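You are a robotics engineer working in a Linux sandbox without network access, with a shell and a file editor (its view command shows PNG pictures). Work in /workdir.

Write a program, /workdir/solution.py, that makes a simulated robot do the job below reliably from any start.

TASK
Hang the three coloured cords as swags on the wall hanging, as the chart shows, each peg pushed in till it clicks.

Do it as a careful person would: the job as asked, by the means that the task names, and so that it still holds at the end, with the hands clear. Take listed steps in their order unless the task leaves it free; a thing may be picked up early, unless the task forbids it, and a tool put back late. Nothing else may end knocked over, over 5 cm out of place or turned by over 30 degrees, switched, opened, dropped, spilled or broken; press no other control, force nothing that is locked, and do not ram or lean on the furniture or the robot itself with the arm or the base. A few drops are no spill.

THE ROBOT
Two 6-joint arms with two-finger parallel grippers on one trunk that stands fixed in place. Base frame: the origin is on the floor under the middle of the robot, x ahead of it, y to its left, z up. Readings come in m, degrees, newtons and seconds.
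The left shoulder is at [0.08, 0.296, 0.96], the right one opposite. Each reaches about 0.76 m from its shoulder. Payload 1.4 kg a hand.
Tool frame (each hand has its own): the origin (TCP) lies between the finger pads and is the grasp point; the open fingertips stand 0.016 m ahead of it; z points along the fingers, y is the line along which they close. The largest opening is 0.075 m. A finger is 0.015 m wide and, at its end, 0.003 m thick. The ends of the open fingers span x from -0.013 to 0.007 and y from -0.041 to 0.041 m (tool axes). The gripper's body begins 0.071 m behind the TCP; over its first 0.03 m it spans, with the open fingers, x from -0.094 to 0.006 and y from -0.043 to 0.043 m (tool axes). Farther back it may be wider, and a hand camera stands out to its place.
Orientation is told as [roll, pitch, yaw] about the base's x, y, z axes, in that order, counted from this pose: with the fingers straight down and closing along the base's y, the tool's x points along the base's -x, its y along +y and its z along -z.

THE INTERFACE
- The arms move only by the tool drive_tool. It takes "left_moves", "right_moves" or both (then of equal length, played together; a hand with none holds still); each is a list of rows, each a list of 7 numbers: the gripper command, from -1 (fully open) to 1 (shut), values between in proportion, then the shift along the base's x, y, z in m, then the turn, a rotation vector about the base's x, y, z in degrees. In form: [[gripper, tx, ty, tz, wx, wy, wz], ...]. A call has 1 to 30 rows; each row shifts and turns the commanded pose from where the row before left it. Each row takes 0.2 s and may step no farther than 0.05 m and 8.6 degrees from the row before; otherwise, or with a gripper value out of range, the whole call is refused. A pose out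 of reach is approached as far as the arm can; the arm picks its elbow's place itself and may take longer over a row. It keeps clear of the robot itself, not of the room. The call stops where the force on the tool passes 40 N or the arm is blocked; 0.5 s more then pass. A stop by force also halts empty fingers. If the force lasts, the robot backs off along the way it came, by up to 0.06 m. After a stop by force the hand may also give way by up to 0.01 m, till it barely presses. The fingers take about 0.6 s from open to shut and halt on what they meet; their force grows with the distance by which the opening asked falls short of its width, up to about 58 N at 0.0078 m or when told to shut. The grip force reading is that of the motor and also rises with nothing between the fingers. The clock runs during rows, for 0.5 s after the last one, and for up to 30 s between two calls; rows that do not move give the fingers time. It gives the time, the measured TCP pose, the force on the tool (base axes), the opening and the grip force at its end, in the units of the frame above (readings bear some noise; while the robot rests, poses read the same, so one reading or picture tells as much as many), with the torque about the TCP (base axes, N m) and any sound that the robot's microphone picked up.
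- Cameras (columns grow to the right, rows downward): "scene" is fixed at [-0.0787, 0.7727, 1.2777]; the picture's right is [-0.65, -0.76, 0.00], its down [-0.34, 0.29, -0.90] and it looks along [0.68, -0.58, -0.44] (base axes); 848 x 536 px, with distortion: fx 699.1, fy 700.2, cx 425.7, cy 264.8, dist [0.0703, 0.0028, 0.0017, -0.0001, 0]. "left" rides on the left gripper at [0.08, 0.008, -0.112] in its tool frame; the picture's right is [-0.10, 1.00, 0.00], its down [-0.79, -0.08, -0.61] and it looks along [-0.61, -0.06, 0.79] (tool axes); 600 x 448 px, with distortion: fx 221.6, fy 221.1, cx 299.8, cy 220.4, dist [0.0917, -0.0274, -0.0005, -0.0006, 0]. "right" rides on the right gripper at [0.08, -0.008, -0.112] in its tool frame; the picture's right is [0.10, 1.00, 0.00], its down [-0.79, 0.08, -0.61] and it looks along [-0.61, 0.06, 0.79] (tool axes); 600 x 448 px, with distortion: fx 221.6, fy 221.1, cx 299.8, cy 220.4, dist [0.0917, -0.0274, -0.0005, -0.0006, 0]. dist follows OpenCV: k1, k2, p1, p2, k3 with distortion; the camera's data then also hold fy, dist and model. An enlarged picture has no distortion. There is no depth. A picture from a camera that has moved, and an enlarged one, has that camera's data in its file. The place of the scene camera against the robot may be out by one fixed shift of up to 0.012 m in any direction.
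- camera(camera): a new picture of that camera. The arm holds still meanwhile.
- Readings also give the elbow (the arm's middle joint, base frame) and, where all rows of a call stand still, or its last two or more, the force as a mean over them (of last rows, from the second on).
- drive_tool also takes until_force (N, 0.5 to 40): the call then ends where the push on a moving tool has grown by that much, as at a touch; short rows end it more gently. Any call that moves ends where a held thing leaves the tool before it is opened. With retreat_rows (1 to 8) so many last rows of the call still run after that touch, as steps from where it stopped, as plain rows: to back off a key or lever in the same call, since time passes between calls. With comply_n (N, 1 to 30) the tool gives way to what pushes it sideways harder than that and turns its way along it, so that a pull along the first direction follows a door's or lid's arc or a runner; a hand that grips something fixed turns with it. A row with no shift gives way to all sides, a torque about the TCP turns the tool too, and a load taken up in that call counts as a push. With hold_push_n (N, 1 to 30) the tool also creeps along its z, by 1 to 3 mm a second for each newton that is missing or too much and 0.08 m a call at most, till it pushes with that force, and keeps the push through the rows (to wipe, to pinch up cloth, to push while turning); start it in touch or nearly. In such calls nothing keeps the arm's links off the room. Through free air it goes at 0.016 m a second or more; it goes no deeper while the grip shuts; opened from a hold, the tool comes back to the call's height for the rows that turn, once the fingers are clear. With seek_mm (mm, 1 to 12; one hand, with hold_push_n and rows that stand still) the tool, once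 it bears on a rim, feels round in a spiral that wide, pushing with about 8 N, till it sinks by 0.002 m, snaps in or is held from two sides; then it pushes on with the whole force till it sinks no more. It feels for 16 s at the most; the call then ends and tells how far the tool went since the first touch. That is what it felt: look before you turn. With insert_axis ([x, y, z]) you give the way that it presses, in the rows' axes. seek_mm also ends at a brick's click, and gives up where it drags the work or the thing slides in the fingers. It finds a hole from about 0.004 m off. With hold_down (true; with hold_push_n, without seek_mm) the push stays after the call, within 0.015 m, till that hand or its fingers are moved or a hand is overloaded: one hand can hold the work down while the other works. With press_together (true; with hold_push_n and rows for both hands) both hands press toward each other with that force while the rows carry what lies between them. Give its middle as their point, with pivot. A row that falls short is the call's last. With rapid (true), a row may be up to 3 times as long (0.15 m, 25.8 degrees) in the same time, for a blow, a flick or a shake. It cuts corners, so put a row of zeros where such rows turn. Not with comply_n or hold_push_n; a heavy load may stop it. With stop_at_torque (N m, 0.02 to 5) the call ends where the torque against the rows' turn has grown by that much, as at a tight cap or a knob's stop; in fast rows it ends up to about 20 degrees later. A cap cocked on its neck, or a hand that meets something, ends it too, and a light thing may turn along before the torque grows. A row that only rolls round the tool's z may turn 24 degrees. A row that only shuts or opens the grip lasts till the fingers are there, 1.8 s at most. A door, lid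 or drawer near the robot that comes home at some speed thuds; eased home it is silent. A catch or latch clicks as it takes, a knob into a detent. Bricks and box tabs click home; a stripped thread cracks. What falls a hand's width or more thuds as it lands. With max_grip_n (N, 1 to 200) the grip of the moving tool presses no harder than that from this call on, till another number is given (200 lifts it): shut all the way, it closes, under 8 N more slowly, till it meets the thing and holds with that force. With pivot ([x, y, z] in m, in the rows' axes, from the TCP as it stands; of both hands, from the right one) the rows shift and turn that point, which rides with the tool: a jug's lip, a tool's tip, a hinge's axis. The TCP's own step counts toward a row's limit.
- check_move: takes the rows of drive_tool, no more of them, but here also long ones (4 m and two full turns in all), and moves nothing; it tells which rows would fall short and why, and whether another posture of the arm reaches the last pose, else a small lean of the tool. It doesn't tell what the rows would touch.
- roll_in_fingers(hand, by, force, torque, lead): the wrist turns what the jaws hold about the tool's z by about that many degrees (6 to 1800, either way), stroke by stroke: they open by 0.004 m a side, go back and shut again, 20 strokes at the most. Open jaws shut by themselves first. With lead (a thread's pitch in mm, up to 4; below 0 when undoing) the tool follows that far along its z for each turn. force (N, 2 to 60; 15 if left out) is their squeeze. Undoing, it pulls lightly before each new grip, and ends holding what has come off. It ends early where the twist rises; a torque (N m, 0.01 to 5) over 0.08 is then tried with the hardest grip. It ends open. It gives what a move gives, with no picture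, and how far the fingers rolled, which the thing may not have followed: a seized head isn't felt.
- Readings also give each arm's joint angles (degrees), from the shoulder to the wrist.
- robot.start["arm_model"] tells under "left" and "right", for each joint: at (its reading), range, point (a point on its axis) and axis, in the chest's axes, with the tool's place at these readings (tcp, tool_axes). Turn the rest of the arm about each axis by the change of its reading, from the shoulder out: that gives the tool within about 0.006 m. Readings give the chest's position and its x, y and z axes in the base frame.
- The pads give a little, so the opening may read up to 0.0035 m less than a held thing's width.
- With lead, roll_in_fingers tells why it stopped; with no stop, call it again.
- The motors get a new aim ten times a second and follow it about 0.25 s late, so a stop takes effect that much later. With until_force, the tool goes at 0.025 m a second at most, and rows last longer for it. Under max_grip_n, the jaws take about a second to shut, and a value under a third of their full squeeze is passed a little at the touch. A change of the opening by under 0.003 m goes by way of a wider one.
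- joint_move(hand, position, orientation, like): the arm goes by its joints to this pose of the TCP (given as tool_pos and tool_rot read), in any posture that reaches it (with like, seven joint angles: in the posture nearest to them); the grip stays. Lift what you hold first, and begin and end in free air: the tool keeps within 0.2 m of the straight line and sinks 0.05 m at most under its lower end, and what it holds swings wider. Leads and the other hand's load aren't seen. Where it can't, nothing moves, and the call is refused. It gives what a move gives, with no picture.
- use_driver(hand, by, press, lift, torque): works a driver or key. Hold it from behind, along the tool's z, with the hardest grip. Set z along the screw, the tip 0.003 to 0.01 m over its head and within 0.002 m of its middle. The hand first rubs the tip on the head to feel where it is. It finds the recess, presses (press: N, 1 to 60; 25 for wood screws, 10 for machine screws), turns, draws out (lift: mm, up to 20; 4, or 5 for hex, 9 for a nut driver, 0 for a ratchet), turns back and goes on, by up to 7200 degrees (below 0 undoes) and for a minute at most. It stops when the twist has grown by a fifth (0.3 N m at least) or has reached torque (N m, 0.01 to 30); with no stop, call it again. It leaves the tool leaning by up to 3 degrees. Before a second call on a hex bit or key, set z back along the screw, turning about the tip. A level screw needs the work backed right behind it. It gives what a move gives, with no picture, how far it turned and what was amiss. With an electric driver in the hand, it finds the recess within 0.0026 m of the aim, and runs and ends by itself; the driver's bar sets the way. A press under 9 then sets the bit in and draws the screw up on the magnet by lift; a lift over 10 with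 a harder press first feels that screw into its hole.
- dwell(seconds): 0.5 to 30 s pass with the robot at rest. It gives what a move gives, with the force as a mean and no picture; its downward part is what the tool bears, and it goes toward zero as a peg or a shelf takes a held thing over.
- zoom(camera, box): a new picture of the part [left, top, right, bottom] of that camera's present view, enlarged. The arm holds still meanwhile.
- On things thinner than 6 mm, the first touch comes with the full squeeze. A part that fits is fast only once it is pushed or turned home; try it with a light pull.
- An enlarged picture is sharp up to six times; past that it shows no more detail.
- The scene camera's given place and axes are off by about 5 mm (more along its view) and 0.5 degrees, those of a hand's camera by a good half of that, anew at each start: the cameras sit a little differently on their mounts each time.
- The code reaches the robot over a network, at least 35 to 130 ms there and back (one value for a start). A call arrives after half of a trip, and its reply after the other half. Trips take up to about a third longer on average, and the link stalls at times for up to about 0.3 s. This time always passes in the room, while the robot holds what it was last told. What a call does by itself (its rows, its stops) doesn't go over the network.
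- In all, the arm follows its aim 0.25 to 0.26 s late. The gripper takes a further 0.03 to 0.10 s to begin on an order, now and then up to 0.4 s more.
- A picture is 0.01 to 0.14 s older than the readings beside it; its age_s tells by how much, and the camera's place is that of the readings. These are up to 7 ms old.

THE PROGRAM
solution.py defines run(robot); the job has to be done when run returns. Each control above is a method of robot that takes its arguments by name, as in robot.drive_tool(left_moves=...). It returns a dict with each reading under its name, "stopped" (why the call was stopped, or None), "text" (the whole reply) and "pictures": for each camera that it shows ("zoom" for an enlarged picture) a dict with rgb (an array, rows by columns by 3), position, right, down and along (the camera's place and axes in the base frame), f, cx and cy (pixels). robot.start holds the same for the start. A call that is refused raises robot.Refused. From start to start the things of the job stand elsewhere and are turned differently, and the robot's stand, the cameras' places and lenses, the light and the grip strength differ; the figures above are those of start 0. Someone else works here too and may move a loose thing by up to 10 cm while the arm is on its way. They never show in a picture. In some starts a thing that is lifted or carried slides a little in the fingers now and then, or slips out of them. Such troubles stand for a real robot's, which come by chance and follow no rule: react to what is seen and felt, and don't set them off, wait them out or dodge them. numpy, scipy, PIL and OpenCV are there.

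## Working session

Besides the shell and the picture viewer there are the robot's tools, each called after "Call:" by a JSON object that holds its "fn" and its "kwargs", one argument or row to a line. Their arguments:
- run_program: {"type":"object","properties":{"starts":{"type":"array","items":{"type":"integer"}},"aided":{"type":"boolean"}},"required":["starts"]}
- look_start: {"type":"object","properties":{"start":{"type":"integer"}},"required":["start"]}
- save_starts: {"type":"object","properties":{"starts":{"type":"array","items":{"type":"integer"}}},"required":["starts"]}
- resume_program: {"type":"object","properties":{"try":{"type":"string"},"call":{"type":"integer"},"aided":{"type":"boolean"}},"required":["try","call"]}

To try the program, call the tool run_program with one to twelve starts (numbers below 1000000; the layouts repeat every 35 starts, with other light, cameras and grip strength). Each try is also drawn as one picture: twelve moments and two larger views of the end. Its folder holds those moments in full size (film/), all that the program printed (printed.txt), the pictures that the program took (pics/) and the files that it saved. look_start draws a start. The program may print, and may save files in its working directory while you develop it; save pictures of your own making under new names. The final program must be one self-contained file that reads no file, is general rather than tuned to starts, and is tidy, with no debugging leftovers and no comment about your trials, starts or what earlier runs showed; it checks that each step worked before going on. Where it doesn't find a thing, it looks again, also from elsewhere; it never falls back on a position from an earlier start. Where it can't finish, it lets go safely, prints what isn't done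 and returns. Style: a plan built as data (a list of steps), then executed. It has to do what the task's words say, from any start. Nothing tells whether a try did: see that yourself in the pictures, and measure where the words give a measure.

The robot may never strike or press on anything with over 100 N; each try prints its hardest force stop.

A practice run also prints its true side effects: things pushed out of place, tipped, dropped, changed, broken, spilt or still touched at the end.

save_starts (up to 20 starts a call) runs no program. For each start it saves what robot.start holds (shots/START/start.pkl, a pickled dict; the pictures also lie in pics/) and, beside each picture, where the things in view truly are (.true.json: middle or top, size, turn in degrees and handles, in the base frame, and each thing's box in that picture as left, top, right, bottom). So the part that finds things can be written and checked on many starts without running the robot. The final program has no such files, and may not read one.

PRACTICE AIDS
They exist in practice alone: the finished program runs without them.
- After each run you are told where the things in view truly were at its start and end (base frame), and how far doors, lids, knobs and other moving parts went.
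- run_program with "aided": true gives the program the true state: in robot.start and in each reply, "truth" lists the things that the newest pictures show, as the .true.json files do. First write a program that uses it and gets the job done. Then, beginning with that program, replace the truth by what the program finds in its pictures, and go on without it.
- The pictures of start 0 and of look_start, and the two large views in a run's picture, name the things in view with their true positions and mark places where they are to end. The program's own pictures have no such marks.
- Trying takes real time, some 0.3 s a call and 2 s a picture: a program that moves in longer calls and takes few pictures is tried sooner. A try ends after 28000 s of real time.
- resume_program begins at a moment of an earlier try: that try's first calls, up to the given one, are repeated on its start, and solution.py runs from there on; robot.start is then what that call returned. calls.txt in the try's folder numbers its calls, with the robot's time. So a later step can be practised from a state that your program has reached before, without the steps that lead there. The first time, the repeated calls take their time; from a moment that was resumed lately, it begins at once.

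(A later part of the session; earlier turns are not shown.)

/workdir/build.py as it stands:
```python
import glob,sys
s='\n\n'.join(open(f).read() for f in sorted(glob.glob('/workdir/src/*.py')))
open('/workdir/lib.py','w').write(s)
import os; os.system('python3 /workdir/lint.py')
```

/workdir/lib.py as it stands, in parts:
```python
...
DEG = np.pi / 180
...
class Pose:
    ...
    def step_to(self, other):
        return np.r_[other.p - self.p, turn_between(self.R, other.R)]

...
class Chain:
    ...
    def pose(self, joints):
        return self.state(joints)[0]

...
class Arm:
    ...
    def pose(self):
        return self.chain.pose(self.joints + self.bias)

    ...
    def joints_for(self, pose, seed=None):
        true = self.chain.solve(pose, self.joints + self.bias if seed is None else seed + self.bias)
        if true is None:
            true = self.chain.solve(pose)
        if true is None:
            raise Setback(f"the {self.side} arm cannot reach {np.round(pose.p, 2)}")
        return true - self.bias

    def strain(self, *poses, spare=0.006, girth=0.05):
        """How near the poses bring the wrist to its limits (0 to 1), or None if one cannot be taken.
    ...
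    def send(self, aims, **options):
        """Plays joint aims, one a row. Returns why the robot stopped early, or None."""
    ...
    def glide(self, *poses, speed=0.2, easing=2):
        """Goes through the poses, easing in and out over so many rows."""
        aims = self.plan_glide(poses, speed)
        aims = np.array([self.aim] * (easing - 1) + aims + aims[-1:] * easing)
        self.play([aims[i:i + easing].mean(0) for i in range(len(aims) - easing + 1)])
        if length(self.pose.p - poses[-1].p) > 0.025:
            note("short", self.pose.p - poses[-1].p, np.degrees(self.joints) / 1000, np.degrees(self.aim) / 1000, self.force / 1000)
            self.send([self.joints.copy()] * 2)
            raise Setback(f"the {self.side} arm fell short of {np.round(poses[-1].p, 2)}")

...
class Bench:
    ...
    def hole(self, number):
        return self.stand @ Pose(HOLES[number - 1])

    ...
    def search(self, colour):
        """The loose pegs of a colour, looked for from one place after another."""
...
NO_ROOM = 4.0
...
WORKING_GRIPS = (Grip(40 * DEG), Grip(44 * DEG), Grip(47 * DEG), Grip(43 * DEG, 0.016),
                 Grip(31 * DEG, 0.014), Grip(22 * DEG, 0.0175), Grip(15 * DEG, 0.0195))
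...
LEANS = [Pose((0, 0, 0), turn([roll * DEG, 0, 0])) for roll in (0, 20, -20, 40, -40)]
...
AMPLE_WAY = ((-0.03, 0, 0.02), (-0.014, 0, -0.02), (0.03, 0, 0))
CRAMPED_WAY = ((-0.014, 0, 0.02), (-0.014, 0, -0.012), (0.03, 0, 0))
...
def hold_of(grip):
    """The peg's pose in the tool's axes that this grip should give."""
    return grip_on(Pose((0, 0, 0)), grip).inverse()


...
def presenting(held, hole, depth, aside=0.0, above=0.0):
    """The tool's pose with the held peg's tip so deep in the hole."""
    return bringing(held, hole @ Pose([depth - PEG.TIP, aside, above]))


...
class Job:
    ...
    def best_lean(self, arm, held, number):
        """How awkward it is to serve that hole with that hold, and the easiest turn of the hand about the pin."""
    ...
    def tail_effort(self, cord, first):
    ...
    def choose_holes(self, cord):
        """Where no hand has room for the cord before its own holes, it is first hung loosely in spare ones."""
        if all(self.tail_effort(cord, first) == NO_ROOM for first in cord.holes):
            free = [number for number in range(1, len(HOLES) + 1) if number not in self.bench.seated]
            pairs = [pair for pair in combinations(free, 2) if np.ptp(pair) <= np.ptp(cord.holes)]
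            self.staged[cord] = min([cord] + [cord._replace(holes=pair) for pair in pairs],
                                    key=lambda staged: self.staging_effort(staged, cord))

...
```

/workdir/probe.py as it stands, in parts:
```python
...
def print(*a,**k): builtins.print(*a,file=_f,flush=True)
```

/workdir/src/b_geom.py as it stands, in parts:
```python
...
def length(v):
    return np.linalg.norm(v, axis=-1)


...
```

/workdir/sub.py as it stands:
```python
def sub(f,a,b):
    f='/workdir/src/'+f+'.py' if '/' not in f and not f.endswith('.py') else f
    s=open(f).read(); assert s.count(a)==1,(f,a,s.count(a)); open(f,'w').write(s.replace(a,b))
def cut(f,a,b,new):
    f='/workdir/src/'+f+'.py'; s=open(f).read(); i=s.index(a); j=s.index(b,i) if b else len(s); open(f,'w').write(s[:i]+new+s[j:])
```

```bash
cd /workdir && sed -n '/choose holes for the yellow/,$p' runs/034_start710/log.txt | grep -v likely | head -70 | cut -c1-220; echo; sed -n '/choose holes for the yellow/,$p' runs/034_start745/log.txt | grep -E 'staging|way|move over' | cut -c1-200
```

```text
-- choose holes for the yellow cord 261
===== hang the first end of the yellow cord 261
264 peg ([597.1, 164.2, 732.0], [74.5, -0.1]) moved [-0.3, 4.7, 2.2] [-0.3, 0.0, 10.5] q 0.83 yellow
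265 peg ([468.9, 203.6, 732.1], [72.8, -0.1]) moved [0.6, 0.7, 2.3] [-0.2, 0.1, 0.8] q 0.87 yellow
   265 396s way 6.97 left 2 [-32.5, -244.6, -92.2] 73 22
267 peg ([470.7, 205.3, 731.5], [72.6, -0.7]) moved [2.2, -1.2, -0.7] [0.0, 0.7, -0.1] q 0.74 yellow
   269 407s landed [2.0, -1.1, 2.9] [1.1, -0.3, 0.4]
272 peg ([471.2, 207.1, 730.7], [72.8, -0.7]) moved [1.9, 0.0, -0.8] [-0.0, 0.7, 0.2] q 0.72 yellow
   272 410s grip miss [-1.7, -1.2, 1.3] [-0.3, -0.6, 0.1]
275 held ([469.6, 207.5, 755.6], [72.2, -0.5]) moved [0.7, -0.7, 0.3] [-0.4, -0.0, -0.4] q 0.66 yellow
   !! PRINT 275 hang the first end of the yellow cord: the peg sits askew in the fingers
282 peg ([598.8, 166.3, 732.2], [74.5, -0.4]) moved [0.3, 4.1, 2.4] [-0.2, 0.4, 10.5] q 0.9 yellow
283 peg ([471.1, 207.1, 732.5], [72.2, -0.4]) moved [1.0, 0.8, 2.7] [-0.2, 0.4, 0.2] q 0.86 yellow
   283 423s way 7.65 left 2 [-28.5, -243.7, -91.8] 72 15
285 peg ([471.8, 207.9, 731.8], [72.2, -0.4]) moved [1.0, -0.4, -0.7] [-0.2, 0.4, 0.0] q 0.82 yellow
   287 432s landed [1.8, -2.1, 2.6] [0.1, -0.8, 1.2]
290 peg ([472.4, 209.5, 731.3], [72.2, -0.7]) moved [1.7, -0.1, -0.6] [-0.1, 0.7, -0.0] q 0.68 yellow
   290 434s grip miss [-2.2, -1.7, 1.0] [0.8, -0.8, 0.5]
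293 held ([471.2, 208.2, 756.4], [73.1, -0.7]) moved [-0.4, -0.0, 0.3] [-0.1, 0.1, 0.8] q 0.69 yellow
   !! 296 drive_tool ["left hand out of reach, approached as far as the arm can: row 18 (row 18: the arm would meet the robot's body; short by 0.004 m and 1.0 degrees)"]
   296 452s short [20.4, -70.4, 93.0] [-13.5, -25.5, 135.9, 57.0, 101.1, 10.2] [-13.5, -25.5, 135.9, 57.0, 101.1, 10.2] [0.1, -0.2, 0.0]
   !! PRINT 297 hang the first end of the yellow cord: the left arm fell short of [0.2  0.43 0.83]
   !! 298 drive_tool ["left hand out of reach, approached as far as the arm can: row 1 (row 1: the arm would meet the robot's body; short by 0.007 m and 0.0 degrees)"]
   298 454s short [94.3, -278.9, 174.9] [-14.3, -25.5, 135.9, 56.9, 101.1, 9.4] [-14.3, -25.5, 135.9, 56.9, 101.1, 9.4] [-0.2, -0.6, 0.2]
304 peg ([255.0, 309.9, 733.1], [-4.0, -0.0]) moved [-1.3, 0.4, 3.3] [-0.1, 0.0, 4.0] q 0.8 yellow
305 peg ([258.2, 441.9, 742.9], [61.7, -14.4]) moved [-2.9, 3.5, 13.1] [-2.4, 14.3, 13.7] q 0.74 yellow
   305 459s way inf left 7 [-110.5, -18.9, -91.2] -4 40
   !! PRINT 305 hang the first end of the yellow cord: the yellow cord lies where no hand gets at it
308 peg ([257.6, 312.8, 733.2], [-4.0, 0.1]) moved [-1.2, 0.4, 3.4] [0.0, -0.1, 4.0] q 0.78 yellow
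309 peg ([259.8, 444.7, 743.1], [61.2, -9.9]) moved [-3.6, 4.1, 13.3] [-5.6, 9.3, 13.6] q 0.72 yellow
   309 465s way inf left 7 [-106.6, -18.6, -91.1] -4 40
   !! PRINT 309 hang the first end of the yellow cord: the yellow cord lies where no hand gets at it
===== hang the second end of the yellow cord 309
312 peg ([257.2, 313.4, 733.1], [-4.0, 0.0]) moved [-1.0, 0.9, 3.3] [0.2, 0.0, 4.0] q 0.73 yellow
313 peg ([259.1, 445.5, 743.4], [60.6, -10.6]) moved [-5.0, 2.8, 13.6] [-7.3, 9.9, 13.1] q 0.71 yellow
   313 471s way inf left 7 [-106.5, -17.8, -91.2] -4 40
   313 471s shift left 7 [-106.5, -17.8, -91.2] -4 [-70.0, -260.0, -91.2] 5 [0.0, 0.0, 0.0] 0 -50
315 peg ([256.9, 314.5, 731.2], [-4.1, -0.1]) moved [-0.3, 1.0, -1.9] [-0.3, 0.1, -0.1] q 0.84 yellow
   317 483s landed [-0.3, -0.5, -0.4] [-0.3, 0.0, -0.4]
318 peg ([257.2, 314.7, 730.8], [-4.2, -0.6]) moved [0.2, 0.3, -0.3] [-0.6, 0.6, -0.2] q 0.82 yellow
   318 483s grip miss [-1.4, -1.1, -0.1] [-0.3, 0.0, -0.4]
328 peg ([425.3, 190.5, 732.6], [-30.1, 0.2]) moved [-0.1, 0.4, 2.8] [-0.4, -0.2, 1.9] q 0.8 yellow
331 peg ([423.3, 187.2, 732.0], [-30.3, -0.0]) moved [-0.1, 1.2, 2.2] [-0.5, 0.0, 1.7] q 0.79 yellow
   331 501s way 8.25 left 2 [-76.5, -224.3, -92.3] -30 15
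333 peg ([425.6, 192.3, 732.0], [-30.1, 0.3]) moved [-0.5, 5.5, -0.1] [-0.2, -0.3, 0.2] q 0.82 yellow
   335 508s landed [0.5, -0.8, 1.1] [1.2, -0.8, 0.5]
336 peg ([425.8, 192.7, 731.4], [-30.1, 0.1]) moved [0.0, 0.5, -0.6] [-0.6, -0.1, -0.1] q 0.81 yellow
   336 508s grip miss [0.2, -1.3, 2.0] [1.2, -0.8, 0.5]
339 held ([420.9, 192.7, 756.4], [-30.8, -0.4]) moved [-0.5, -0.5, 0.1] [-0.7, -0.2, -0.6] q 0.78 yellow
   !! 342 drive_tool ["left hand out of reach, approached as far as the arm can: row 19 (row 19: the arm would meet the robot's body; short by 0.003 m and 1.0 degrees)"]
   342 524s short [17.8, -68.2, 87.2] [-14.3, -24.0, 136.3, 56.2, 101.9, 11.4] [-14.3, -24.0, 136.3, 56.2, 101.9, 11.4] [0.0, -0.5, 1.2]
   !! PRINT 343 hang the second end of the yellow cord: the left arm fell short of [0.2  0.43 0.83]
   !! 344 drive_tool ["left hand out of reach, approached as far as the arm can: row 1 (row 1: the arm would meet the robot's body; short by 0.007 m and 0.0 degrees)"]
   344 526s short [90.6, -275.6, 168.8] [-15.3, -24.2, 136.5, 56.1, 101.9, 10.4] [-15.3, -24.2, 136.5, 56.1, 101.9, 10.4] [0.2, -1.1, 0.3]
350 peg ([235.1, 301.9, 738.1], [56.1, 15.1]) moved [-1.0, 3.3, 8.3] [1.0, -15.1, 8.0] q 0.85 yellow
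   352 532s way inf left 7 [-130.3, -10.6, -86.2] 56 40
   352 532s shift right 7 [-130.3, -10.6, -86.2] 56 [-70.0, -260.0, -86.2] 45 [0.0, 0.0, 0.0] 47 50
355 peg ([235.1, 305.1, 733.3], [55.7, 16.4]) moved [2.7, 1.8, -4.8] [0.8, -16.4, -0.3] q 0.72 yellow
   357 551s landed [2.3, -0.3, 2.9] [-0.5, -1.9, -0.7]
360 peg ([233.9, 305.5, 732.9], [56.1, 15.6]) moved [-0.7, 1.2, 1.6] [0.6, -15.6, 0.5] q 0.75 yellow
   360 553s grip miss [1.0, -1.2, 1.9] [-0.2, 0.2, -0.3]
371 peg ([459.9, 171.8, 732.7], [19.0, -0.5]) moved [-1.9, 1.6, 2.9] [-0.2, 0.5, 3.0] q 0.84 yellow
375 peg ([459.9, 173.5, 732.6], [19.4, -0.2]) moved [-3.6, 1.3, 2.8] [-0.1, 0.2, 3.4] q 0.86 yellow
   376 578s way 3.97 left 7 [-60.0, -259.8, -91.7] 19 40
378 peg ([462.6, 173.9, 729.9], [19.2, -0.4]) moved [2.7, -0.5, -2.7] [-0.5, 0.4, -0.3] q 0.81 yellow
   380 589s landed [0.1, 0.7, 0.8] [-0.3, 0.0, -0.3]
381 peg ([463.3, 175.1, 730.2], [19.0, -0.6]) moved [1.0, 0.9, 0.3] [-0.3, 0.6, -0.2] q 0.72 yellow
   381 589s grip miss [-0.7, -0.3, 0.5] [-0.3, 0.0, -0.3]
384 held ([459.8, 174.5, 755.6], [18.3, -1.1]) moved [-0.5, 0.2, 0.1] [0.8, 0.0, -0.6] q 0.74 yellow
389 held ([370.9, 296.0, 811.0], [45.0, 0.3]) moved [0.1, -0.2, 0.3] [-0.2, -0.0, 0.3] q 0.69 yellow

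   258 404s staging (2, 7) inf
   258 404s staging (2, 3) inf
   258 404s staging (2, 6) inf
   258 404s staging (2, 7) inf
   258 404s staging (3, 6) inf
   258 404s staging (3, 7) 14.38
   258 404s staging (6, 7) 3.72
   262 420s way 1.71 left 6 [-33.4, -245.1, -91.5] 74 31
   294 474s way 0.07 left 7 [-114.0, -161.3, -92.6] 22 40
   324 517s move over 6 2 15
```

```bash
cd /workdir && cat > t16.py <<'EOF'
import sys,glob,pickle,lib,numpy as np
from multiprocessing import Pool
class U(pickle.Unpickler):
    def persistent_load(self,i): return None
def load(f):
    r=U(open(f,'rb')).load(); bench,name=r[:2]
    B=lib.Bench; lib.Bench=lambda r:bench; job=lib.Job(None); lib.Bench=B
    return job,name
def one(d):
    out=[]
    for f in sorted(glob.glob(d+'/state_*.pkl'),key=lambda f:int(f.split('_')[-1][:-4])):
        job,name=load(f)
        n=len(job.bench.seated)
        if n in(0,2,4) and len(out)==n//2:
            c=lib.CHART[n//2]
            out.append([round(job.tail_effort(c,h),1) for h in c.holes])
    return d.split('/')[-1],np.array(out).tolist()
if __name__=='__main__':
    for r in Pool(4).map(one,sum([sorted(glob.glob('runs/'+a+'*')) for a in sys.argv[1:]],[])): print(*r)
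EOF
nproc; time python3 t16.py 034 033 029 028
```

```text
2
034_start710 [[4.0, 4.0], [3.1, 2.2], [4.0, 3.9]]
034_start720 [[0.0, 0.1], [0.0, 0.1], [0.3, 0.3]]
034_start721 [[0.0, 0.1], [0.0, 0.0], [0.3, 0.4]]
034_start722 [[0.0, 0.1], [0.0, 0.1], [0.3, 0.4]]
034_start724 [[0.0, 0.1], [0.0, 0.1], [0.3, 0.3]]
034_start725 [[0.0, 0.0], [0.2, 0.0], [0.5, 0.3]]
034_start726 [[0.0, 0.1], [0.0, 0.1], [0.3, 0.4]]
034_start727 [[0.0, 0.1], [0.0, 0.1], [0.3, 0.3]]
034_start728 [[0.0, 0.0], [0.2, 0.0], [0.4, 0.3]]
034_start729 [[0.0, 0.2], [0.0, 0.0], [0.3, 0.4]]
034_start730 [[0.0, 0.0], [0.2, 0.0], [0.4, 0.3]]
034_start745 [[4.0, 4.0], [3.1, 2.3], [4.0, 4.0]]
033_start10 [[4.0, 4.0], [3.1, 2.3], [4.0, 4.0]]
033_start45 [[4.0, 4.0], [3.1, 2.3], [4.0, 4.0]]
033_start80 [[4.0, 4.0], [3.1, 2.3], [4.0, 4.0]]
029_start704 [[0.0, 0.2], [0.0, 0.0], [0.3, 0.4]]
029_start707 [[0.0, 0.0], [0.2, 0.0], [0.4, 0.3]]
029_start708 [[0.0, 0.1], [0.0, 0.0], [0.3, 0.4]]
029_start709 [[0.0, 0.0], [0.2, 0.0], [0.4, 0.3]]
029_start711 [[0.0, 0.2], [0.0, 0.0], [0.3, 0.4]]
029_start712 [[0.0, 0.1], [0.0, 0.0], [0.3, 0.4]]
029_start713 [[0.0, 0.2], [0.0, 0.0], [0.3, 0.4]]
029_start714 [[0.1, 0.1], [0.0, 0.1], [0.3, 0.3]]
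029_start716 [[0.1, 0.1], [0.0, 0.1], [0.3, 0.3]]
029_start717 [[0.0, 0.0], [0.2, 0.0], [0.4, 0.3]]
029_start718 [[0.0, 0.1], [0.0, 0.0], [0.3, 0.4]]
029_start719 [[0.1, 0.1], [0.0, 0.1], [0.3, 0.3]]
028_start700 []
028_start701 []
028_start702 []
028_start703 []
028_start705 []
028_start706 []
028_start715 []
028_start723 []
real	0m52.098s
user	1m32.588s
sys	0m1.903s
```

```bash
cd /workdir && sed -n '/^389 held/,$p' runs/034_start710/log.txt | grep -E 'way|shift|!!|short' | cut -c1-230 | tail -32; grep -E "^ *(29[4-9]) " runs/034_start710/calls.txt | cut -c1-260
```

```text
   !! 403 drive_tool ['heard: snap']
   410 636s way 4.58 left 2 [-102.0, 1.6, -91.7] 78 22
   !! PRINT 418 finish the yellow cord: the peg sits askew in the fingers
   425 657s way 5.59 left 2 [-101.3, 2.1, -91.8] 77 22
   !! PRINT 434 finish the yellow cord: the peg sits askew in the fingers
   441 680s way 6.61 left 2 [-100.0, 4.0, -91.9] 78 22
   !! 450 drive_tool ["left hand out of reach, approached as far as the arm can: row 9 (row 9: the arm would meet the robot's body; short by 0.01 m and 2.0 degrees)"]
   450 694s short [16.9, -46.0, -0.6] [-12.8, -19.3, 151.0, 36.9, 111.9, 29.9] [-12.8, -19.3, 151.0, 36.9, 111.9, 29.9] [-0.3, 0.3, 0.7]
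   !! PRINT 451 finish the yellow cord: the left arm fell short of [0.2  0.42 0.85]
   !! 453 drive_tool ["left hand out of reach, approached as far as the arm can: row 1 (row 1: the arm would meet the robot's body; short by 0.008 m and 0.0 degrees)"]
   453 697s short [0.1, 0.1, -55.0] [-13.1, -19.2, 150.9, 37.0, 111.9, 29.7] [-13.1, -19.2, 150.9, 37.0, 111.9, 29.7] [0.0, -0.9, -0.8]
   !! 455 drive_tool ["left hand out of reach, approached as far as the arm can: row 1 (row 1: the arm would meet the robot's body; short by 0.019 m and 0.0 degrees)"]
   455 699s short [16.3, 33.1, -129.4] [-13.2, -19.3, 150.7, 37.1, 111.9, 29.6] [-13.2, -19.3, 150.7, 37.1, 111.9, 29.6] [-0.4, -1.1, -0.2]
   !! PRINT 456 finish the yellow cord: the left arm fell short of [0.2  0.34 0.98]
   !! 457 drive_tool ["left hand out of reach, approached as far as the arm can: row 1 (row 1: the arm would meet the robot's body; short by 0.018 m and 0.0 degrees)"]
   457 700s short [-53.7, 36.1, -127.6] [-13.2, -19.3, 150.7, 37.1, 111.9, 29.6] [-13.2, -19.3, 150.7, 37.1, 111.9, 29.6] [0.4, -0.6, 0.8]
   !! PRINT 458 check the swags: the left arm fell short of [0.27 0.34 0.98]
   !! 459 drive_tool ["left hand out of reach, approached as far as the arm can: row 1 (row 1: the arm would meet the robot's body; short by 0.018 m and 0.0 degrees)"]
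   459 702s short [-53.7, 36.1, -127.6] [-13.2, -19.3, 150.7, 37.1, 111.9, 29.6] [-13.2, -19.3, 150.7, 37.1, 111.9, 29.6] [-0.8, 0.8, 0.2]
   !! PRINT 460 check the swags: the left arm fell short of [0.27 0.34 0.98]
   !! 461 drive_tool ["left hand out of reach, approached as far as the arm can: row 1 (row 1: the arm would meet the robot's body; short by 0.019 m and 0.0 degrees)"]
   461 704s short [-66.8, -111.0, -195.7] [-13.2, -19.3, 150.7, 37.1, 111.9, 29.6] [-13.2, -19.3, 150.7, 37.1, 111.9, 29.6] [0.1, 0.4, 0.0]
   !! PRINT 462 clear the hands: the left arm fell short of [0.28 0.49 1.05]
   !! 463 drive_tool ["left hand out of reach, approached as far as the arm can: row 1 (row 1: the arm would meet the robot's body; short by 0.018 m and 0.0 degrees)"]
   463 706s short [-66.7, -110.9, -195.7] [-13.2, -19.3, 150.7, 37.0, 111.9, 29.6] [-13.2, -19.3, 150.7, 37.0, 111.9, 29.6] [0.1, -0.2, 0.2]
   !! PRINT 464 clear the hands: the left arm fell short of [0.28 0.49 1.05]
   !! PRINT 464 Not done: the yellow peg is not in hole 2; could not clear the hands
294 443.6 s drive_tool
295 447.6 s drive_tool
296 451.8 s drive_tool
297 452.7 s drive_tool
298 453.5 s drive_tool
299 454.5 s drive_tool
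```

```bash
cd /workdir && cat > /tmp/p.py <<'EOF'
import sys; sys.path.insert(0,'/workdir')
from sub import *
sub('i_job','if all(self.tail_effort(cord, first) == NO_ROOM for first in cord.holes):','if all(self.tail_effort(cord, first) > 0.85 * NO_ROOM for first in cord.holes):')
sub('g_arm','''        """Goes through the poses, easing in and out over so many rows."""''','''        """Goes through the poses, easing in and out over so many rows. An arm that is held up backs off."""''')
sub('g_arm','''            self.send([self.joints.copy()] * 2)
''','''            self.send([self.joints.copy(), *aims[np.argmin(length(aims - self.joints))::-1][:12]])
''')
EOF
python3 /tmp/p.py; python3 build.py; cat src/b_geom.py | sed -n 1,40p; grep -h staging runs/034_start7{10,45}/log.txt runs/033*/log.txt | grep -v inf | awk '{print $4,$5,$6}' | tr '\n' ';'
```

```text
# ---------------------------------------------------------------- geometry

def unit(v):
    v = np.asarray(v, float)
    return v / (np.linalg.norm(v, axis=-1, keepdims=True) + 1e-12)


def length(v):
    return np.linalg.norm(v, axis=-1)


def turn(rotvec):
    return Rotation.from_rotvec(rotvec).as_matrix()


def turn_between(first, second):
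    return Rotation.from_matrix(second @ first.T).as_rotvec()


def heading(v):
    return np.arctan2(v[1], v[0])


def wrapped(angle):
    return (angle + np.pi) % (2 * np.pi) - np.pi


def squared_up(axes):
    u, _, vt = np.linalg.svd(np.asarray(axes, float))
    return u @ vt


class Pose:
    """A place `p` and three axes, the columns of `R`."""

    def __init__(self, p, R=None):
        self.p = np.array(p, float)
        self.R = np.eye(3) if R is None else np.array(R, float)

    @staticmethod
(3, 6) 11.38;(3, 6) 11.4;(3, 7) 14.38;(6, 7) 3.72;(3, 6) 11.39;(3, 7) 14.37;(6, 7) 3.71;(3, 6) 11.38;(3, 7) 14.32;(6, 7) 3.66;(3, 6) 11.42;(6, 7) 3.72;
```

Call:
{"fn": "run_program", "kwargs": {
  "starts": [710,780,815,850,885,920]
}}

```text
start 710: the program ran to its end; ended at 787 s after 513 calls; force stops 0; side effects: none; picture: runs/035_start710/film.png
truly, at the start (base frame, m): orange swag cord middle [0.124, 0.624, 0.725]; orange cord peg middle [0.094, 0.7, 0.73], turned -9.0 degrees; orange cord peg middle [0.177, 0.687, 0.73], turned -9.0 degrees; green swag cord middle [0.595, 0.215, 0.725]; green cord peg middle [0.651, 0.273, 0.73], turned -12.0 degrees; yellow swag cord middle [0.512, 0.109, 0.724]; yellow cord peg middle [0.472, 0.213, 0.73], turned -17.0 degrees; yellow cord peg middle [0.602, 0.173, 0.73], turned -17.0 degrees; brown kit mailer left front ear middle [0.735, -0.136, 0.721], turned to -0.0 degrees (shut 90.0, open 0.0)
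truly, at the end (base frame, m): orange swag cord middle [0.21, 0.417, 0.815]; orange cord peg middle [0.207, 0.51, 0.825], turned -44.0 degrees; orange cord peg middle [0.3, 0.416, 0.825], turned -45.0 degrees; green swag cord middle [0.333, 0.297, 0.811]; green cord peg middle [0.332, 0.385, 0.825], turned -44.0 degrees; green cord peg middle [0.425, 0.292, 0.825], turned -45.0 degrees; yellow swag cord middle [0.305, 0.294, 0.816]; yellow cord peg middle [0.32, 0.334, 0.744], turned -112.0 degrees; yellow cord peg middle [0.394, 0.323, 0.825], turned -44.0 degrees; swag chart middle [0.508, 0.611, 0.822], turned -57.0 degrees
truly, parts that move: brown kit mailer left front ear turns from 90 (shut) to 0 (open) degrees: -0 at the start, -0 to -0 on the way, -0 at the end; brown kit mailer left inner wall turns from 90 (shut) to 0 (open) degrees: 0 at the start, 0 to 0 on the way, 0 at the end; brown kit mailer left wall top turns from 90 (shut) to 0 (open) degrees: 0 at the start, 0 to 0 on the way, 0 at the end; brown kit mailer left back ear turns from 90 (shut) to 0 (open) degrees: 0 at the start, 0 to 0 on the way, 0 at the end; brown kit mailer left outer wall turns from 90 (shut) to 0 (open) degrees: -0 at the start, -0 to -0 on the way, -0 at the end; brown kit mailer left lid wing turns from 90 (shut) to 0 (open) degrees: 0 at the start, 0 to 0 on the way, 0 at the end
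finish the yellow cord: the left arm fell short of [0.2  0.44 0.86]
finish the yellow cord: no loose yellow peg is to be seen
finish the yellow cord: no loose yellow peg is to be seen
finish the yellow cord: no loose yellow peg is to be seen
check the swags: no loose yellow peg is to be seen
check the swags: no loose yellow peg is to be seen
Not done: the yellow peg is not in hole 2

start 780: the program ran to its end; ended at 583 s after 385 calls; force stops 0; side effects: none; picture: runs/035_start780/film.png
truly, at the start (base frame, m): orange swag cord middle [0.124, 0.624, 0.725]; orange cord peg middle [0.094, 0.7, 0.73], turned -9.0 degrees; orange cord peg middle [0.177, 0.687, 0.73], turned -9.0 degrees; green swag cord middle [0.595, 0.215, 0.725]; yellow swag cord middle [0.512, 0.108, 0.724]; yellow cord peg middle [0.472, 0.213, 0.73], turned -17.0 degrees; yellow cord peg middle [0.602, 0.173, 0.73], turned -17.0 degrees
truly, at the end (base frame, m): orange swag cord middle [0.211, 0.417, 0.812]; orange cord peg middle [0.207, 0.51, 0.825], turned -44.0 degrees; orange cord peg middle [0.301, 0.416, 0.825], turned -45.0 degrees; green swag cord middle [0.333, 0.297, 0.812]; green cord peg middle [0.332, 0.385, 0.825], turned -45.0 degrees; green cord peg middle [0.425, 0.292, 0.825], turned -45.0 degrees; yellow swag cord middle [0.264, 0.35, 0.813]; yellow cord peg middle [0.238, 0.479, 0.825], turned -45.0 degrees; yellow cord peg middle [0.394, 0.323, 0.825], turned -45.0 degrees; swag chart middle [0.508, 0.611, 0.822], turned -57.0 degrees
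truly, parts that move: brown kit mailer left inner wall turns from 90 (shut) to 0 (open) degrees: 0 at the start, 0 to 0 on the way, 0 at the end; brown kit mailer left wall top turns from 90 (shut) to 0 (open) degrees: 0 at the start, 0 to 0 on the way, 0 at the end; brown kit mailer left back ear turns from 90 (shut) to 0 (open) degrees: 0 at the start, 0 to 0 on the way, 0 at the end; brown kit mailer left outer wall turns from 90 (shut) to 0 (open) degrees: -0 at the start, -0 to -0 on the way, -0 at the end; brown kit mailer left lid wing turns from 90 (shut) to 0 (open) degrees: 0 at the start, 0 to 0 on the way, 0 at the end; brown kit mailer left front ear turns from 90 (shut) to 0 (open) degrees: -0 at the start, -0 to -0 on the way, -0 at the end
All three swags hang, and every peg has clicked.

start 815: the program ran to its end; ended at 582 s after 387 calls; force stops 0; side effects: none; picture: runs/035_start815/film.png
truly, at the start (base frame, m): orange swag cord middle [0.124, 0.624, 0.725]; orange cord peg middle [0.094, 0.7, 0.73], turned -9.0 degrees; orange cord peg middle [0.177, 0.687, 0.73], turned -9.0 degrees; green swag cord middle [0.595, 0.215, 0.725]; green cord peg middle [0.651, 0.273, 0.73], turned -12.0 degrees; yellow swag cord middle [0.512, 0.109, 0.724]; yellow cord peg middle [0.472, 0.213, 0.73], turned -17.0 degrees; yellow cord peg middle [0.602, 0.173, 0.73], turned -17.0 degrees; brown kit mailer left front ear middle [0.735, -0.136, 0.721], turned to -0.0 degrees (shut 90.0, open 0.0)
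truly, at the end (base frame, m): orange swag cord middle [0.211, 0.418, 0.812]; orange cord peg middle [0.207, 0.51, 0.825], turned -45.0 degrees; orange cord peg middle [0.3, 0.416, 0.825], turned -45.0 degrees; green swag cord middle [0.332, 0.298, 0.812]; green cord peg middle [0.332, 0.385, 0.825], turned -45.0 degrees; green cord peg middle [0.425, 0.292, 0.825], turned -45.0 degrees; yellow swag cord middle [0.264, 0.351, 0.812]; yellow cord peg middle [0.238, 0.479, 0.825], turned -45.0 degrees; yellow cord peg middle [0.394, 0.323, 0.825], turned -45.0 degrees; swag chart middle [0.508, 0.611, 0.822], turned -57.0 degrees
truly, parts that move: brown kit mailer left front ear turns from 90 (shut) to 0 (open) degrees: -0 at the start, -0 to -0 on the way, -0 at the end; brown kit mailer left inner wall turns from 90 (shut) to 0 (open) degrees: 0 at the start, 0 to 0 on the way, 0 at the end; brown kit mailer left wall top turns from 90 (shut) to 0 (open) degrees: 0 at the start, 0 to 0 on the way, 0 at the end; brown kit mailer left back ear turns from 90 (shut) to 0 (open) degrees: 0 at the start, 0 to 0 on the way, 0 at the end; brown kit mailer left outer wall turns from 90 (shut) to 0 (open) degrees: -0 at the start, -0 to -0 on the way, -0 at the end
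All three swags hang, and every peg has clicked.

start 850: the program ran to its end; ended at 619 s after 406 calls; force stops 0; side effects: none; picture: runs/035_start850/film.png
truly, at the start (base frame, m): orange swag cord middle [0.124, 0.624, 0.725]; orange cord peg middle [0.094, 0.7, 0.73], turned -9.0 degrees; orange cord peg middle [0.177, 0.687, 0.73], turned -9.0 degrees; green swag cord middle [0.595, 0.215, 0.725]; green cord peg middle [0.651, 0.273, 0.73], turned -12.0 degrees; yellow swag cord middle [0.512, 0.109, 0.724]; yellow cord peg middle [0.472, 0.213, 0.73], turned -17.0 degrees; yellow cord peg middle [0.602, 0.173, 0.73], turned -17.0 degrees; swag chart middle [0.508, 0.611, 0.822], turned -57.0 degrees; brown kit mailer left front ear middle [0.735, -0.136, 0.721], turned to -0.0 degrees (shut 90.0, open 0.0)
truly, at the end (base frame, m): orange swag cord middle [0.212, 0.417, 0.811]; orange cord peg middle [0.207, 0.51, 0.825], turned -45.0 degrees; orange cord peg middle [0.3, 0.416, 0.825], turned -45.0 degrees; green swag cord middle [0.333, 0.298, 0.812]; green cord peg middle [0.332, 0.385, 0.825], turned -45.0 degrees; green cord peg middle [0.425, 0.292, 0.825], turned -45.0 degrees; yellow swag cord middle [0.264, 0.351, 0.812]; yellow cord peg middle [0.238, 0.479, 0.825], turned -45.0 degrees; yellow cord peg middle [0.394, 0.323, 0.825], turned -45.0 degrees; swag chart middle [0.508, 0.611, 0.822], turned -57.0 degrees
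truly, parts that move: brown kit mailer left front ear turns from 90 (shut) to 0 (open) degrees: -0 at the start, -0 to -0 on the way, -0 at the end; brown kit mailer left inner wall turns from 90 (shut) to 0 (open) degrees: 0 at the start, 0 to 0 on the way, 0 at the end; brown kit mailer left wall top turns from 90 (shut) to 0 (open) degrees: 0 at the start, 0 to 0 on the way, 0 at the end; brown kit mailer left back ear turns from 90 (shut) to 0 (open) degrees: 0 at the start, 0 to 0 on the way, 0 at the end; brown kit mailer left outer wall turns from 90 (shut) to 0 (open) degrees: -0 at the start, -0 to -0 on the way, -0 at the end
All three swags hang, and every peg has clicked.

start 885: the program ran to its end; ended at 564 s after 378 calls; force stops 0; side effects: none; picture: runs/035_start885/film.png
truly, at the start (base frame, m): orange swag cord middle [0.124, 0.624, 0.725]; orange cord peg middle [0.094, 0.7, 0.73], turned -9.0 degrees; orange cord peg middle [0.177, 0.687, 0.73], turned -9.0 degrees; green swag cord middle [0.595, 0.215, 0.725]; green cord peg middle [0.569, 0.291, 0.73], turned -12.0 degrees; green cord peg middle [0.651, 0.273, 0.73], turned -12.0 degrees; yellow swag cord middle [0.512, 0.109, 0.724]; yellow cord peg middle [0.472, 0.213, 0.73], turned -17.0 degrees; yellow cord peg middle [0.602, 0.173, 0.73], turned -17.0 degrees; brown kit mailer left front ear middle [0.735, -0.136, 0.721], turned to -0.0 degrees (shut 90.0, open 0.0)
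truly, at the end (base frame, m): orange swag cord middle [0.211, 0.417, 0.812]; orange cord peg middle [0.207, 0.51, 0.825], turned -44.0 degrees; orange cord peg middle [0.3, 0.416, 0.825], turned -45.0 degrees; green swag cord middle [0.333, 0.298, 0.812]; green cord peg middle [0.332, 0.385, 0.825], turned -45.0 degrees; green cord peg middle [0.425, 0.292, 0.825], turned -45.0 degrees; yellow swag cord middle [0.264, 0.351, 0.813]; yellow cord peg middle [0.238, 0.479, 0.825], turned -45.0 degrees; yellow cord peg middle [0.394, 0.323, 0.825], turned -45.0 degrees; swag chart middle [0.508, 0.611, 0.822], turned -57.0 degrees
truly, parts that move: brown kit mailer left front ear turns from 90 (shut) to 0 (open) degrees: -0 at the start, -0 to -0 on the way, -0 at the end; brown kit mailer left inner wall turns from 90 (shut) to 0 (open) degrees: 0 at the start, 0 to 0 on the way, 0 at the end; brown kit mailer left wall top turns from 90 (shut) to 0 (open) degrees: 0 at the start, 0 to 0 on the way, 0 at the end; brown kit mailer left back ear turns from 90 (shut) to 0 (open) degrees: 0 at the start, 0 to 0 on the way, 0 at the end; brown kit mailer left outer wall turns from 90 (shut) to 0 (open) degrees: -0 at the start, -0 to -0 on the way, -0 at the end
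All three swags hang, and every peg has clicked.

start 920: the program ran to its end; ended at 580 s after 395 calls; force stops 0; side effects: none; picture: runs/035_start920/film.png
truly, at the start (base frame, m): orange swag cord middle [0.124, 0.624, 0.725]; orange cord peg middle [0.094, 0.7, 0.73], turned -9.0 degrees; orange cord peg middle [0.177, 0.687, 0.73], turned -9.0 degrees; green swag cord middle [0.595, 0.215, 0.725]; green cord peg middle [0.569, 0.291, 0.73], turned -12.0 degrees; green cord peg middle [0.651, 0.273, 0.73], turned -12.0 degrees; yellow swag cord middle [0.512, 0.109, 0.724]; yellow cord peg middle [0.472, 0.213, 0.73], turned -17.0 degrees; yellow cord peg middle [0.602, 0.173, 0.73], turned -17.0 degrees; brown kit mailer left front ear middle [0.735, -0.136, 0.721], turned to -0.0 degrees (shut 90.0, open 0.0)
truly, at the end (base frame, m): orange swag cord middle [0.211, 0.417, 0.812]; orange cord peg middle [0.207, 0.51, 0.825], turned -44.0 degrees; orange cord peg middle [0.3, 0.416, 0.825], turned -45.0 degrees; green swag cord middle [0.332, 0.298, 0.812]; green cord peg middle [0.332, 0.385, 0.825], turned -45.0 degrees; green cord peg middle [0.425, 0.292, 0.825], turned -45.0 degrees; yellow swag cord middle [0.264, 0.35, 0.813]; yellow cord peg middle [0.238, 0.479, 0.825], turned -45.0 degrees; yellow cord peg middle [0.394, 0.323, 0.825], turned -45.0 degrees; swag chart middle [0.508, 0.611, 0.822], turned -57.0 degrees
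truly, parts that move: brown kit mailer left front ear turns from 90 (shut) to 0 (open) degrees: -0 at the start, -0 to -0 on the way, -0 at the end; brown kit mailer left inner wall turns from 90 (shut) to 0 (open) degrees: 0 at the start, 0 to 0 on the way, 0 at the end; brown kit mailer left wall top turns from 90 (shut) to 0 (open) degrees: 0 at the start, 0 to 0 on the way, 0 at the end; brown kit mailer left outer wall turns from 90 (shut) to 0 (open) degrees: -0 at the start, -0 to -0 on the way, -0 at the end; brown kit mailer left back ear turns from 90 (shut) to 0 (open) degrees: 0 at the start, 0 to 0 on the way, 0 at the end
All three swags hang, and every peg has clicked.
```

```bash
cd /workdir && sed -n '/-- finish the yellow/,$p' runs/035_start710/log.txt | grep -v likely | head -24 | cut -c1-220; grep -h "calibrated right" runs/035*/log.txt | cut -c1-100 | head -0; for d in runs/035*; do python3 - <<EOF
import pickle,glob,numpy as np,t16
f=sorted(glob.glob('$d/state_*.pkl'))[0]
j,_=t16.load(f); print('$d',np.degrees(j.bench.arms['left'].bias).round(1), j.bench.stand.p.round(4))
EOF
done; grep -c "out of reach" runs/035*/log.txt runs/034*/log.txt | grep -v ':0'
```

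```text
-- finish the yellow cord 331
   331 491s move over 6 2 22
333 peg ([357.8, 346.2, 824.6], [44.8, 0.7]) moved [0.2, 0.7, 0.3] [0.5, -0.7, 0.2] q 0.77 yellow
   335 496s at the waiting peg [-11.8, 0.7, 0.3] [0.5, -0.5, -0.4]
336 peg ([357.9, 346.0, 824.6], [44.8, 0.6]) moved [-0.1, -0.2, -0.0] [0.6, -0.6, 0.2] q 0.77 yellow
   338 500s at the waiting peg [-11.9, 0.6, 0.3] [0.1, -0.6, -0.5]
339 peg ([358.0, 346.4, 824.7], [44.9, 0.7]) moved [0.3, 0.2, 0.1] [0.6, -0.7, 0.4] q 0.65 yellow
   340 501s at the waiting peg [-11.6, 0.8, 0.4] [0.5, -0.7, -0.2]
   342 503s pull 3 [6.2, -1.5, -0.6]
   343 505s pull 3 [-11.7, 6.0, -8.5]
   !! 345 drive_tool ["left hand out of reach, approached as far as the arm can: row 19 (row 19: the arm would meet the robot's body; short by 0.009 m and 1.0 degrees)"]
   345 511s short [23.4, -27.3, -2.0] [-18.4, -14.5, 146.3, 33.8, 113.1, 14.9] [-18.4, -14.5, 146.3, 33.8, 113.1, 14.9] [1.3, 0.1, 0.0]
   !! PRINT 346 finish the yellow cord: the left arm fell short of [0.2  0.44 0.86]
355 peg ([467.6, 253.1, 710.4], [-42.4, -3.7]) moved [-1.5, -1.8, -19.4] [-14.6, 2.0, 14.0] q 0.4 yellow
   !! PRINT 377 finish the yellow cord: no loose yellow peg is to be seen
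385 peg ([467.5, 253.9, 710.6], [-43.0, -3.6]) moved [-1.1, -2.1, -19.2] [-14.1, 2.0, 13.4] q 0.41 yellow
   !! PRINT 407 finish the yellow cord: no loose yellow peg is to be seen
415 peg ([451.0, 261.6, 721.7], [118.0, -27.3]) moved [0.5, 14.1, -6.1] [4.1, 10.3, 12.2] q 0.42 green
   !! PRINT 437 finish the yellow cord: no loose yellow peg is to be seen
-- check the swags 437
   440 672s likeness (0.75, 0.0)
   441 672s likeness (0.72, 0.03)
   442 672s likeness (0.77, 0.12)
   443 672s likeness (0.76, 0.03)
runs/035_start710 [ 0.1 -0.4 -0.1  0.3 -0.2  5.1] [0.3205 0.401  0.8243]
runs/035_start780 [-0.7 -0.2 -0.2  0.5 -0.3  5.3] [0.318  0.4042 0.8255]
runs/035_start815 [-0.3 -0.2 -0.2  0.5 -0.3  5.5] [0.3188 0.4025 0.824 ]
runs/035_start850 [-0.4 -0.2 -0.2  0.4 -0.4  5.3] [0.3189 0.4028 0.8245]
runs/035_start885 [-1.2 -0.2 -0.3  0.3  0.1  4.9] [0.3181 0.4079 0.8248]
runs/035_start920 [ 1.  -0.3  0.2  0.2 -0.3  5.5] [0.3207 0.3951 0.8225]
runs/035_start710/log.txt:1
runs/034_start710/log.txt:11
```

```bash
cd /workdir && cat > t17.py <<'EOF'
import glob,sys,numpy as np,t16
from lib import *
for d in sum([sorted(glob.glob('runs/'+a+'*')) for a in sys.argv[1:]],[]):
    j,_=t16.load(sorted(glob.glob(d+'/state_*.pkl'))[0]); arm=j.bench.arms['left']; out=[]
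    for n in (1,2,3,4):
        row=[]
        for g in WORKING_GRIPS[4:]:
            best=(0,0)
            for k,lean in enumerate(LEANS):
                P=[presenting(hold_of(g),j.bench.hole(n)@lean,*at) for at in CRAMPED_WAY]
                for girth in np.arange(0.066,0.03,-0.003):
                    if girth<=best[0]: break
                    if arm.strain(*P,girth=girth) is not None: best=(girth,k); break
            row.append('%d/%d'%(round(best[0]*1000),best[1]))
        out.append(' '.join(row))
    print(d[-8:],' | '.join(out))
EOF
time python3 t17.py 035; grep -h "move over" runs/035*/log.txt | awk '{print $5,$6,$7}' | tr '\n' ';'
```

```text
start710 0/0 54/0 66/2 | 0/0 39/1 66/3 | 0/0 39/0 66/1 | 0/0 66/0 66/0
start780 0/0 51/0 66/2 | 0/0 36/1 66/3 | 0/0 60/1 66/1 | 0/0 66/1 66/0
start815 0/0 54/0 66/2 | 0/0 33/0 66/3 | 0/0 39/0 66/1 | 0/0 66/0 66/0
start850 0/0 51/0 66/2 | 0/0 36/1 66/3 | 0/0 60/1 66/1 | 0/0 66/0 66/0
start885 0/0 51/0 66/2 | 0/0 39/1 66/3 | 0/0 63/1 66/1 | 0/0 66/0 66/0
start920 0/0 51/0 66/2 | 0/0 0/0 66/3 | 0/0 0/0 66/1 | 0/0 66/1 66/0
6 4 15;3 1 15;6 2 22;6 4 15;3 1 15;6 2 15;6 4 15;3 1 15;6 2 15;6 4 15;3 1 15;6 2 15;6 4 15;3 1 15;6 2 15;6 4 15;3 1 15;6 2 15;
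real	0m6.679s
user	0m6.201s
sys	0m0.205s
```

```bash
cd /workdir && cat > t17.py <<'EOF'
import glob,sys,numpy as np,t16
from lib import *
for d in sum([sorted(glob.glob('runs/'+a+'*')) for a in sys.argv[1:]],[]):
    j,_=t16.load(sorted(glob.glob(d+'/state_*.pkl'))[0]); arm=j.bench.arms['left']; out=[]
    for n in (1,2,3):
        row=[]; g=WORKING_GRIPS[-1]
        for k,lean in enumerate(LEANS):
            r=[]
            for way in (AMPLE_WAY,CRAMPED_WAY):
                P=[presenting(hold_of(g),j.bench.hole(n)@lean,*at) for at in way]; best=0
                for girth in np.arange(0.066,0.03,-0.003):
                    if arm.strain(*P,girth=girth) is not None: best=girth; break
                r.append(round(best*1000))
            row.append('%d/%d'%tuple(r)+'*'*(j.best_lean(arm,hold_of(g),n)[1] is lean))
        out.append(' '.join(row))
    print(d[-8:],' | '.join(out))
EOF
python3 t17.py 035 033
```

```text
start710 45/57* 0/39 0/66 0/48 0/66 | 0/39* 30/45 0/57 0/66 0/0 | 30/45 60/66* 0/42 66/66 0/0
start780 45/57 0/39 66/66* 0/48 0/66 | 0/36 0/42* 0/57 0/66 0/0 | 0/42 57/66* 0/39 66/66 0/0
start815 45/57* 0/39 0/66 0/48 0/66 | 0/39 30/42* 0/57 0/66 0/0 | 30/42 57/66* 0/42 0/66 0/0
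start850 45/54* 0/39 0/66 0/48 0/66 | 0/36 30/42* 0/57 0/66 0/0 | 30/42 57/66* 0/39 66/66 0/0
start885 45/57 0/39 66/66* 0/48 0/66 | 0/39 30/45* 0/57 0/66 0/0 | 30/45 57/66* 0/42 66/66 0/0
start920 42/54* 0/39 0/66 0/48 0/0 | 0/36 30/45* 0/54 0/66 0/0 | 30/42 60/66* 0/39 66/66 0/0
_start10 45/57* 0/39 0/66 0/48 0/66 | 0/39 30/45* 0/57 0/66 0/0 | 30/45 57/66* 0/42 0/66 0/0
_start45 45/57* 0/39 0/66 0/48 0/66 | 0/39* 30/45 0/57 0/66 0/0 | 30/45 60/66* 0/42 66/66 0/0
_start80 45/54* 0/39 0/66 0/48 0/0 | 0/36 30/45* 0/57 0/0 0/0 | 30/45 60/66* 0/42 66/66 0/0
```

```bash
cd /workdir && cat > solution.py <<'EOF'
import sys; sys.path.insert(0,'/workdir')
import lib, pickle, numpy as np
from lib import *
def run(robot):
    class U(pickle.Unpickler):
        def persistent_load(self,i): return robot
    bench,name,staged=U(open('/workdir/runs/035_start710/state_331.pkl','rb')).load()
    arm=bench.arms['left']; hold=hold_of(WORKING_GRIPS[-1])
    for n in (2,1):
      for k,lean in enumerate(LEANS[:4]):
        out=[]
        for at in ((-0.012,0,0.03),(-0.014,0,0),(-0.014,0,-0.015),(-0.014,0,-0.024),(-0.024,0,0.03),(-0.024,0,0),(-0.024,0,-0.015),(-0.004,0,0.085)):
            way=[presenting(hold,bench.hole(6),-0.012,0,0.06),presenting(hold,bench.hole(n)@lean,0.03,0,0),presenting(hold,bench.hole(n)@lean,*at)]
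            last=arm.chain.pose(arm.aim); rows=[]; seed=arm.aim
            try:
                for p in way:
                    seed=arm.joints_for(p,seed); q=arm.chain.pose(seed); s=last.step_to(q); last=q
                    rows.append([1,*s[:3].tolist(),*(s[3:]/DEG).tolist()])
            except Setback: out.append('ik'); continue
            t=robot.check_move(left_moves=rows)['text']
            import re
            m=re.search(r'row (\d+).*?short by ([\d.]+)',t)
            out.append('ok' if not m else m.group(1)+':'+m.group(2))
        print(n,k,*out)
    print(t[:200])
EOF
```

```text
(no output)
```

Call:
{"fn": "resume_program", "kwargs": {
  "try": "035_start710",
  "call": 331
}}

```text
start 710: the program ran to its end; ended at 494 s after 64 calls; force stops 0; side effects: none; picture: runs/036_start710/film.png
truly, at the start (base frame, m): orange swag cord middle [0.124, 0.624, 0.725]; orange cord peg middle [0.094, 0.7, 0.73], turned -9.0 degrees; orange cord peg middle [0.177, 0.687, 0.73], turned -9.0 degrees; green swag cord middle [0.595, 0.215, 0.725]; green cord peg middle [0.651, 0.273, 0.73], turned -12.0 degrees; yellow swag cord middle [0.512, 0.109, 0.724]; yellow cord peg middle [0.472, 0.213, 0.73], turned -17.0 degrees; yellow cord peg middle [0.602, 0.173, 0.73], turned -17.0 degrees; brown kit mailer left front ear middle [0.735, -0.136, 0.721], turned to -0.0 degrees (shut 90.0, open 0.0)
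truly, at the end (base frame, m): orange swag cord middle [0.21, 0.417, 0.815]; orange cord peg middle [0.207, 0.51, 0.825], turned -44.0 degrees; orange cord peg middle [0.3, 0.416, 0.825], turned -45.0 degrees; green swag cord middle [0.334, 0.298, 0.809]; green cord peg middle [0.332, 0.385, 0.825], turned -45.0 degrees; green cord peg middle [0.425, 0.292, 0.825], turned -45.0 degrees; yellow swag cord middle [0.314, 0.276, 0.802]; yellow cord peg middle [0.359, 0.35, 0.825], turned -45.0 degrees; yellow cord peg middle [0.394, 0.323, 0.825], turned -44.0 degrees; swag chart middle [0.508, 0.611, 0.822], turned -57.0 degrees
truly, parts that move: brown kit mailer left front ear turns from 90 (shut) to 0 (open) degrees: -0 at the start, -0 to -0 on the way, -0 at the end; brown kit mailer left inner wall turns from 90 (shut) to 0 (open) degrees: 0 at the start, 0 to 0 on the way, 0 at the end; brown kit mailer left wall top turns from 90 (shut) to 0 (open) degrees: 0 at the start, 0 to 0 on the way, 0 at the end; brown kit mailer left back ear turns from 90 (shut) to 0 (open) degrees: 0 at the start, 0 to 0 on the way, 0 at the end; brown kit mailer left outer wall turns from 90 (shut) to 0 (open) degrees: -0 at the start, -0 to -0 on the way, -0 at the end; brown kit mailer left lid wing turns from 90 (shut) to 0 (open) degrees: 0 at the start, 0 to 0 on the way, 0 at the end
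2 0 ok ok ok ok 3:0.011 ok ok ok
2 1 ok ok ok ok 3:0.005 ok ok ok
2 2 ok ok ok ok ok ok ok ok
2 3 ok ok ok ok ok ok ok ok
1 0 ok ok ok ok ok ok ok ok
1 1 ok ok ok ok 3:0.009 ok ok ok
1 2 ok ok ok ok ok ok ok ok
1 3 ok ok ok ok ok ok ok ok
every row is in reach
```

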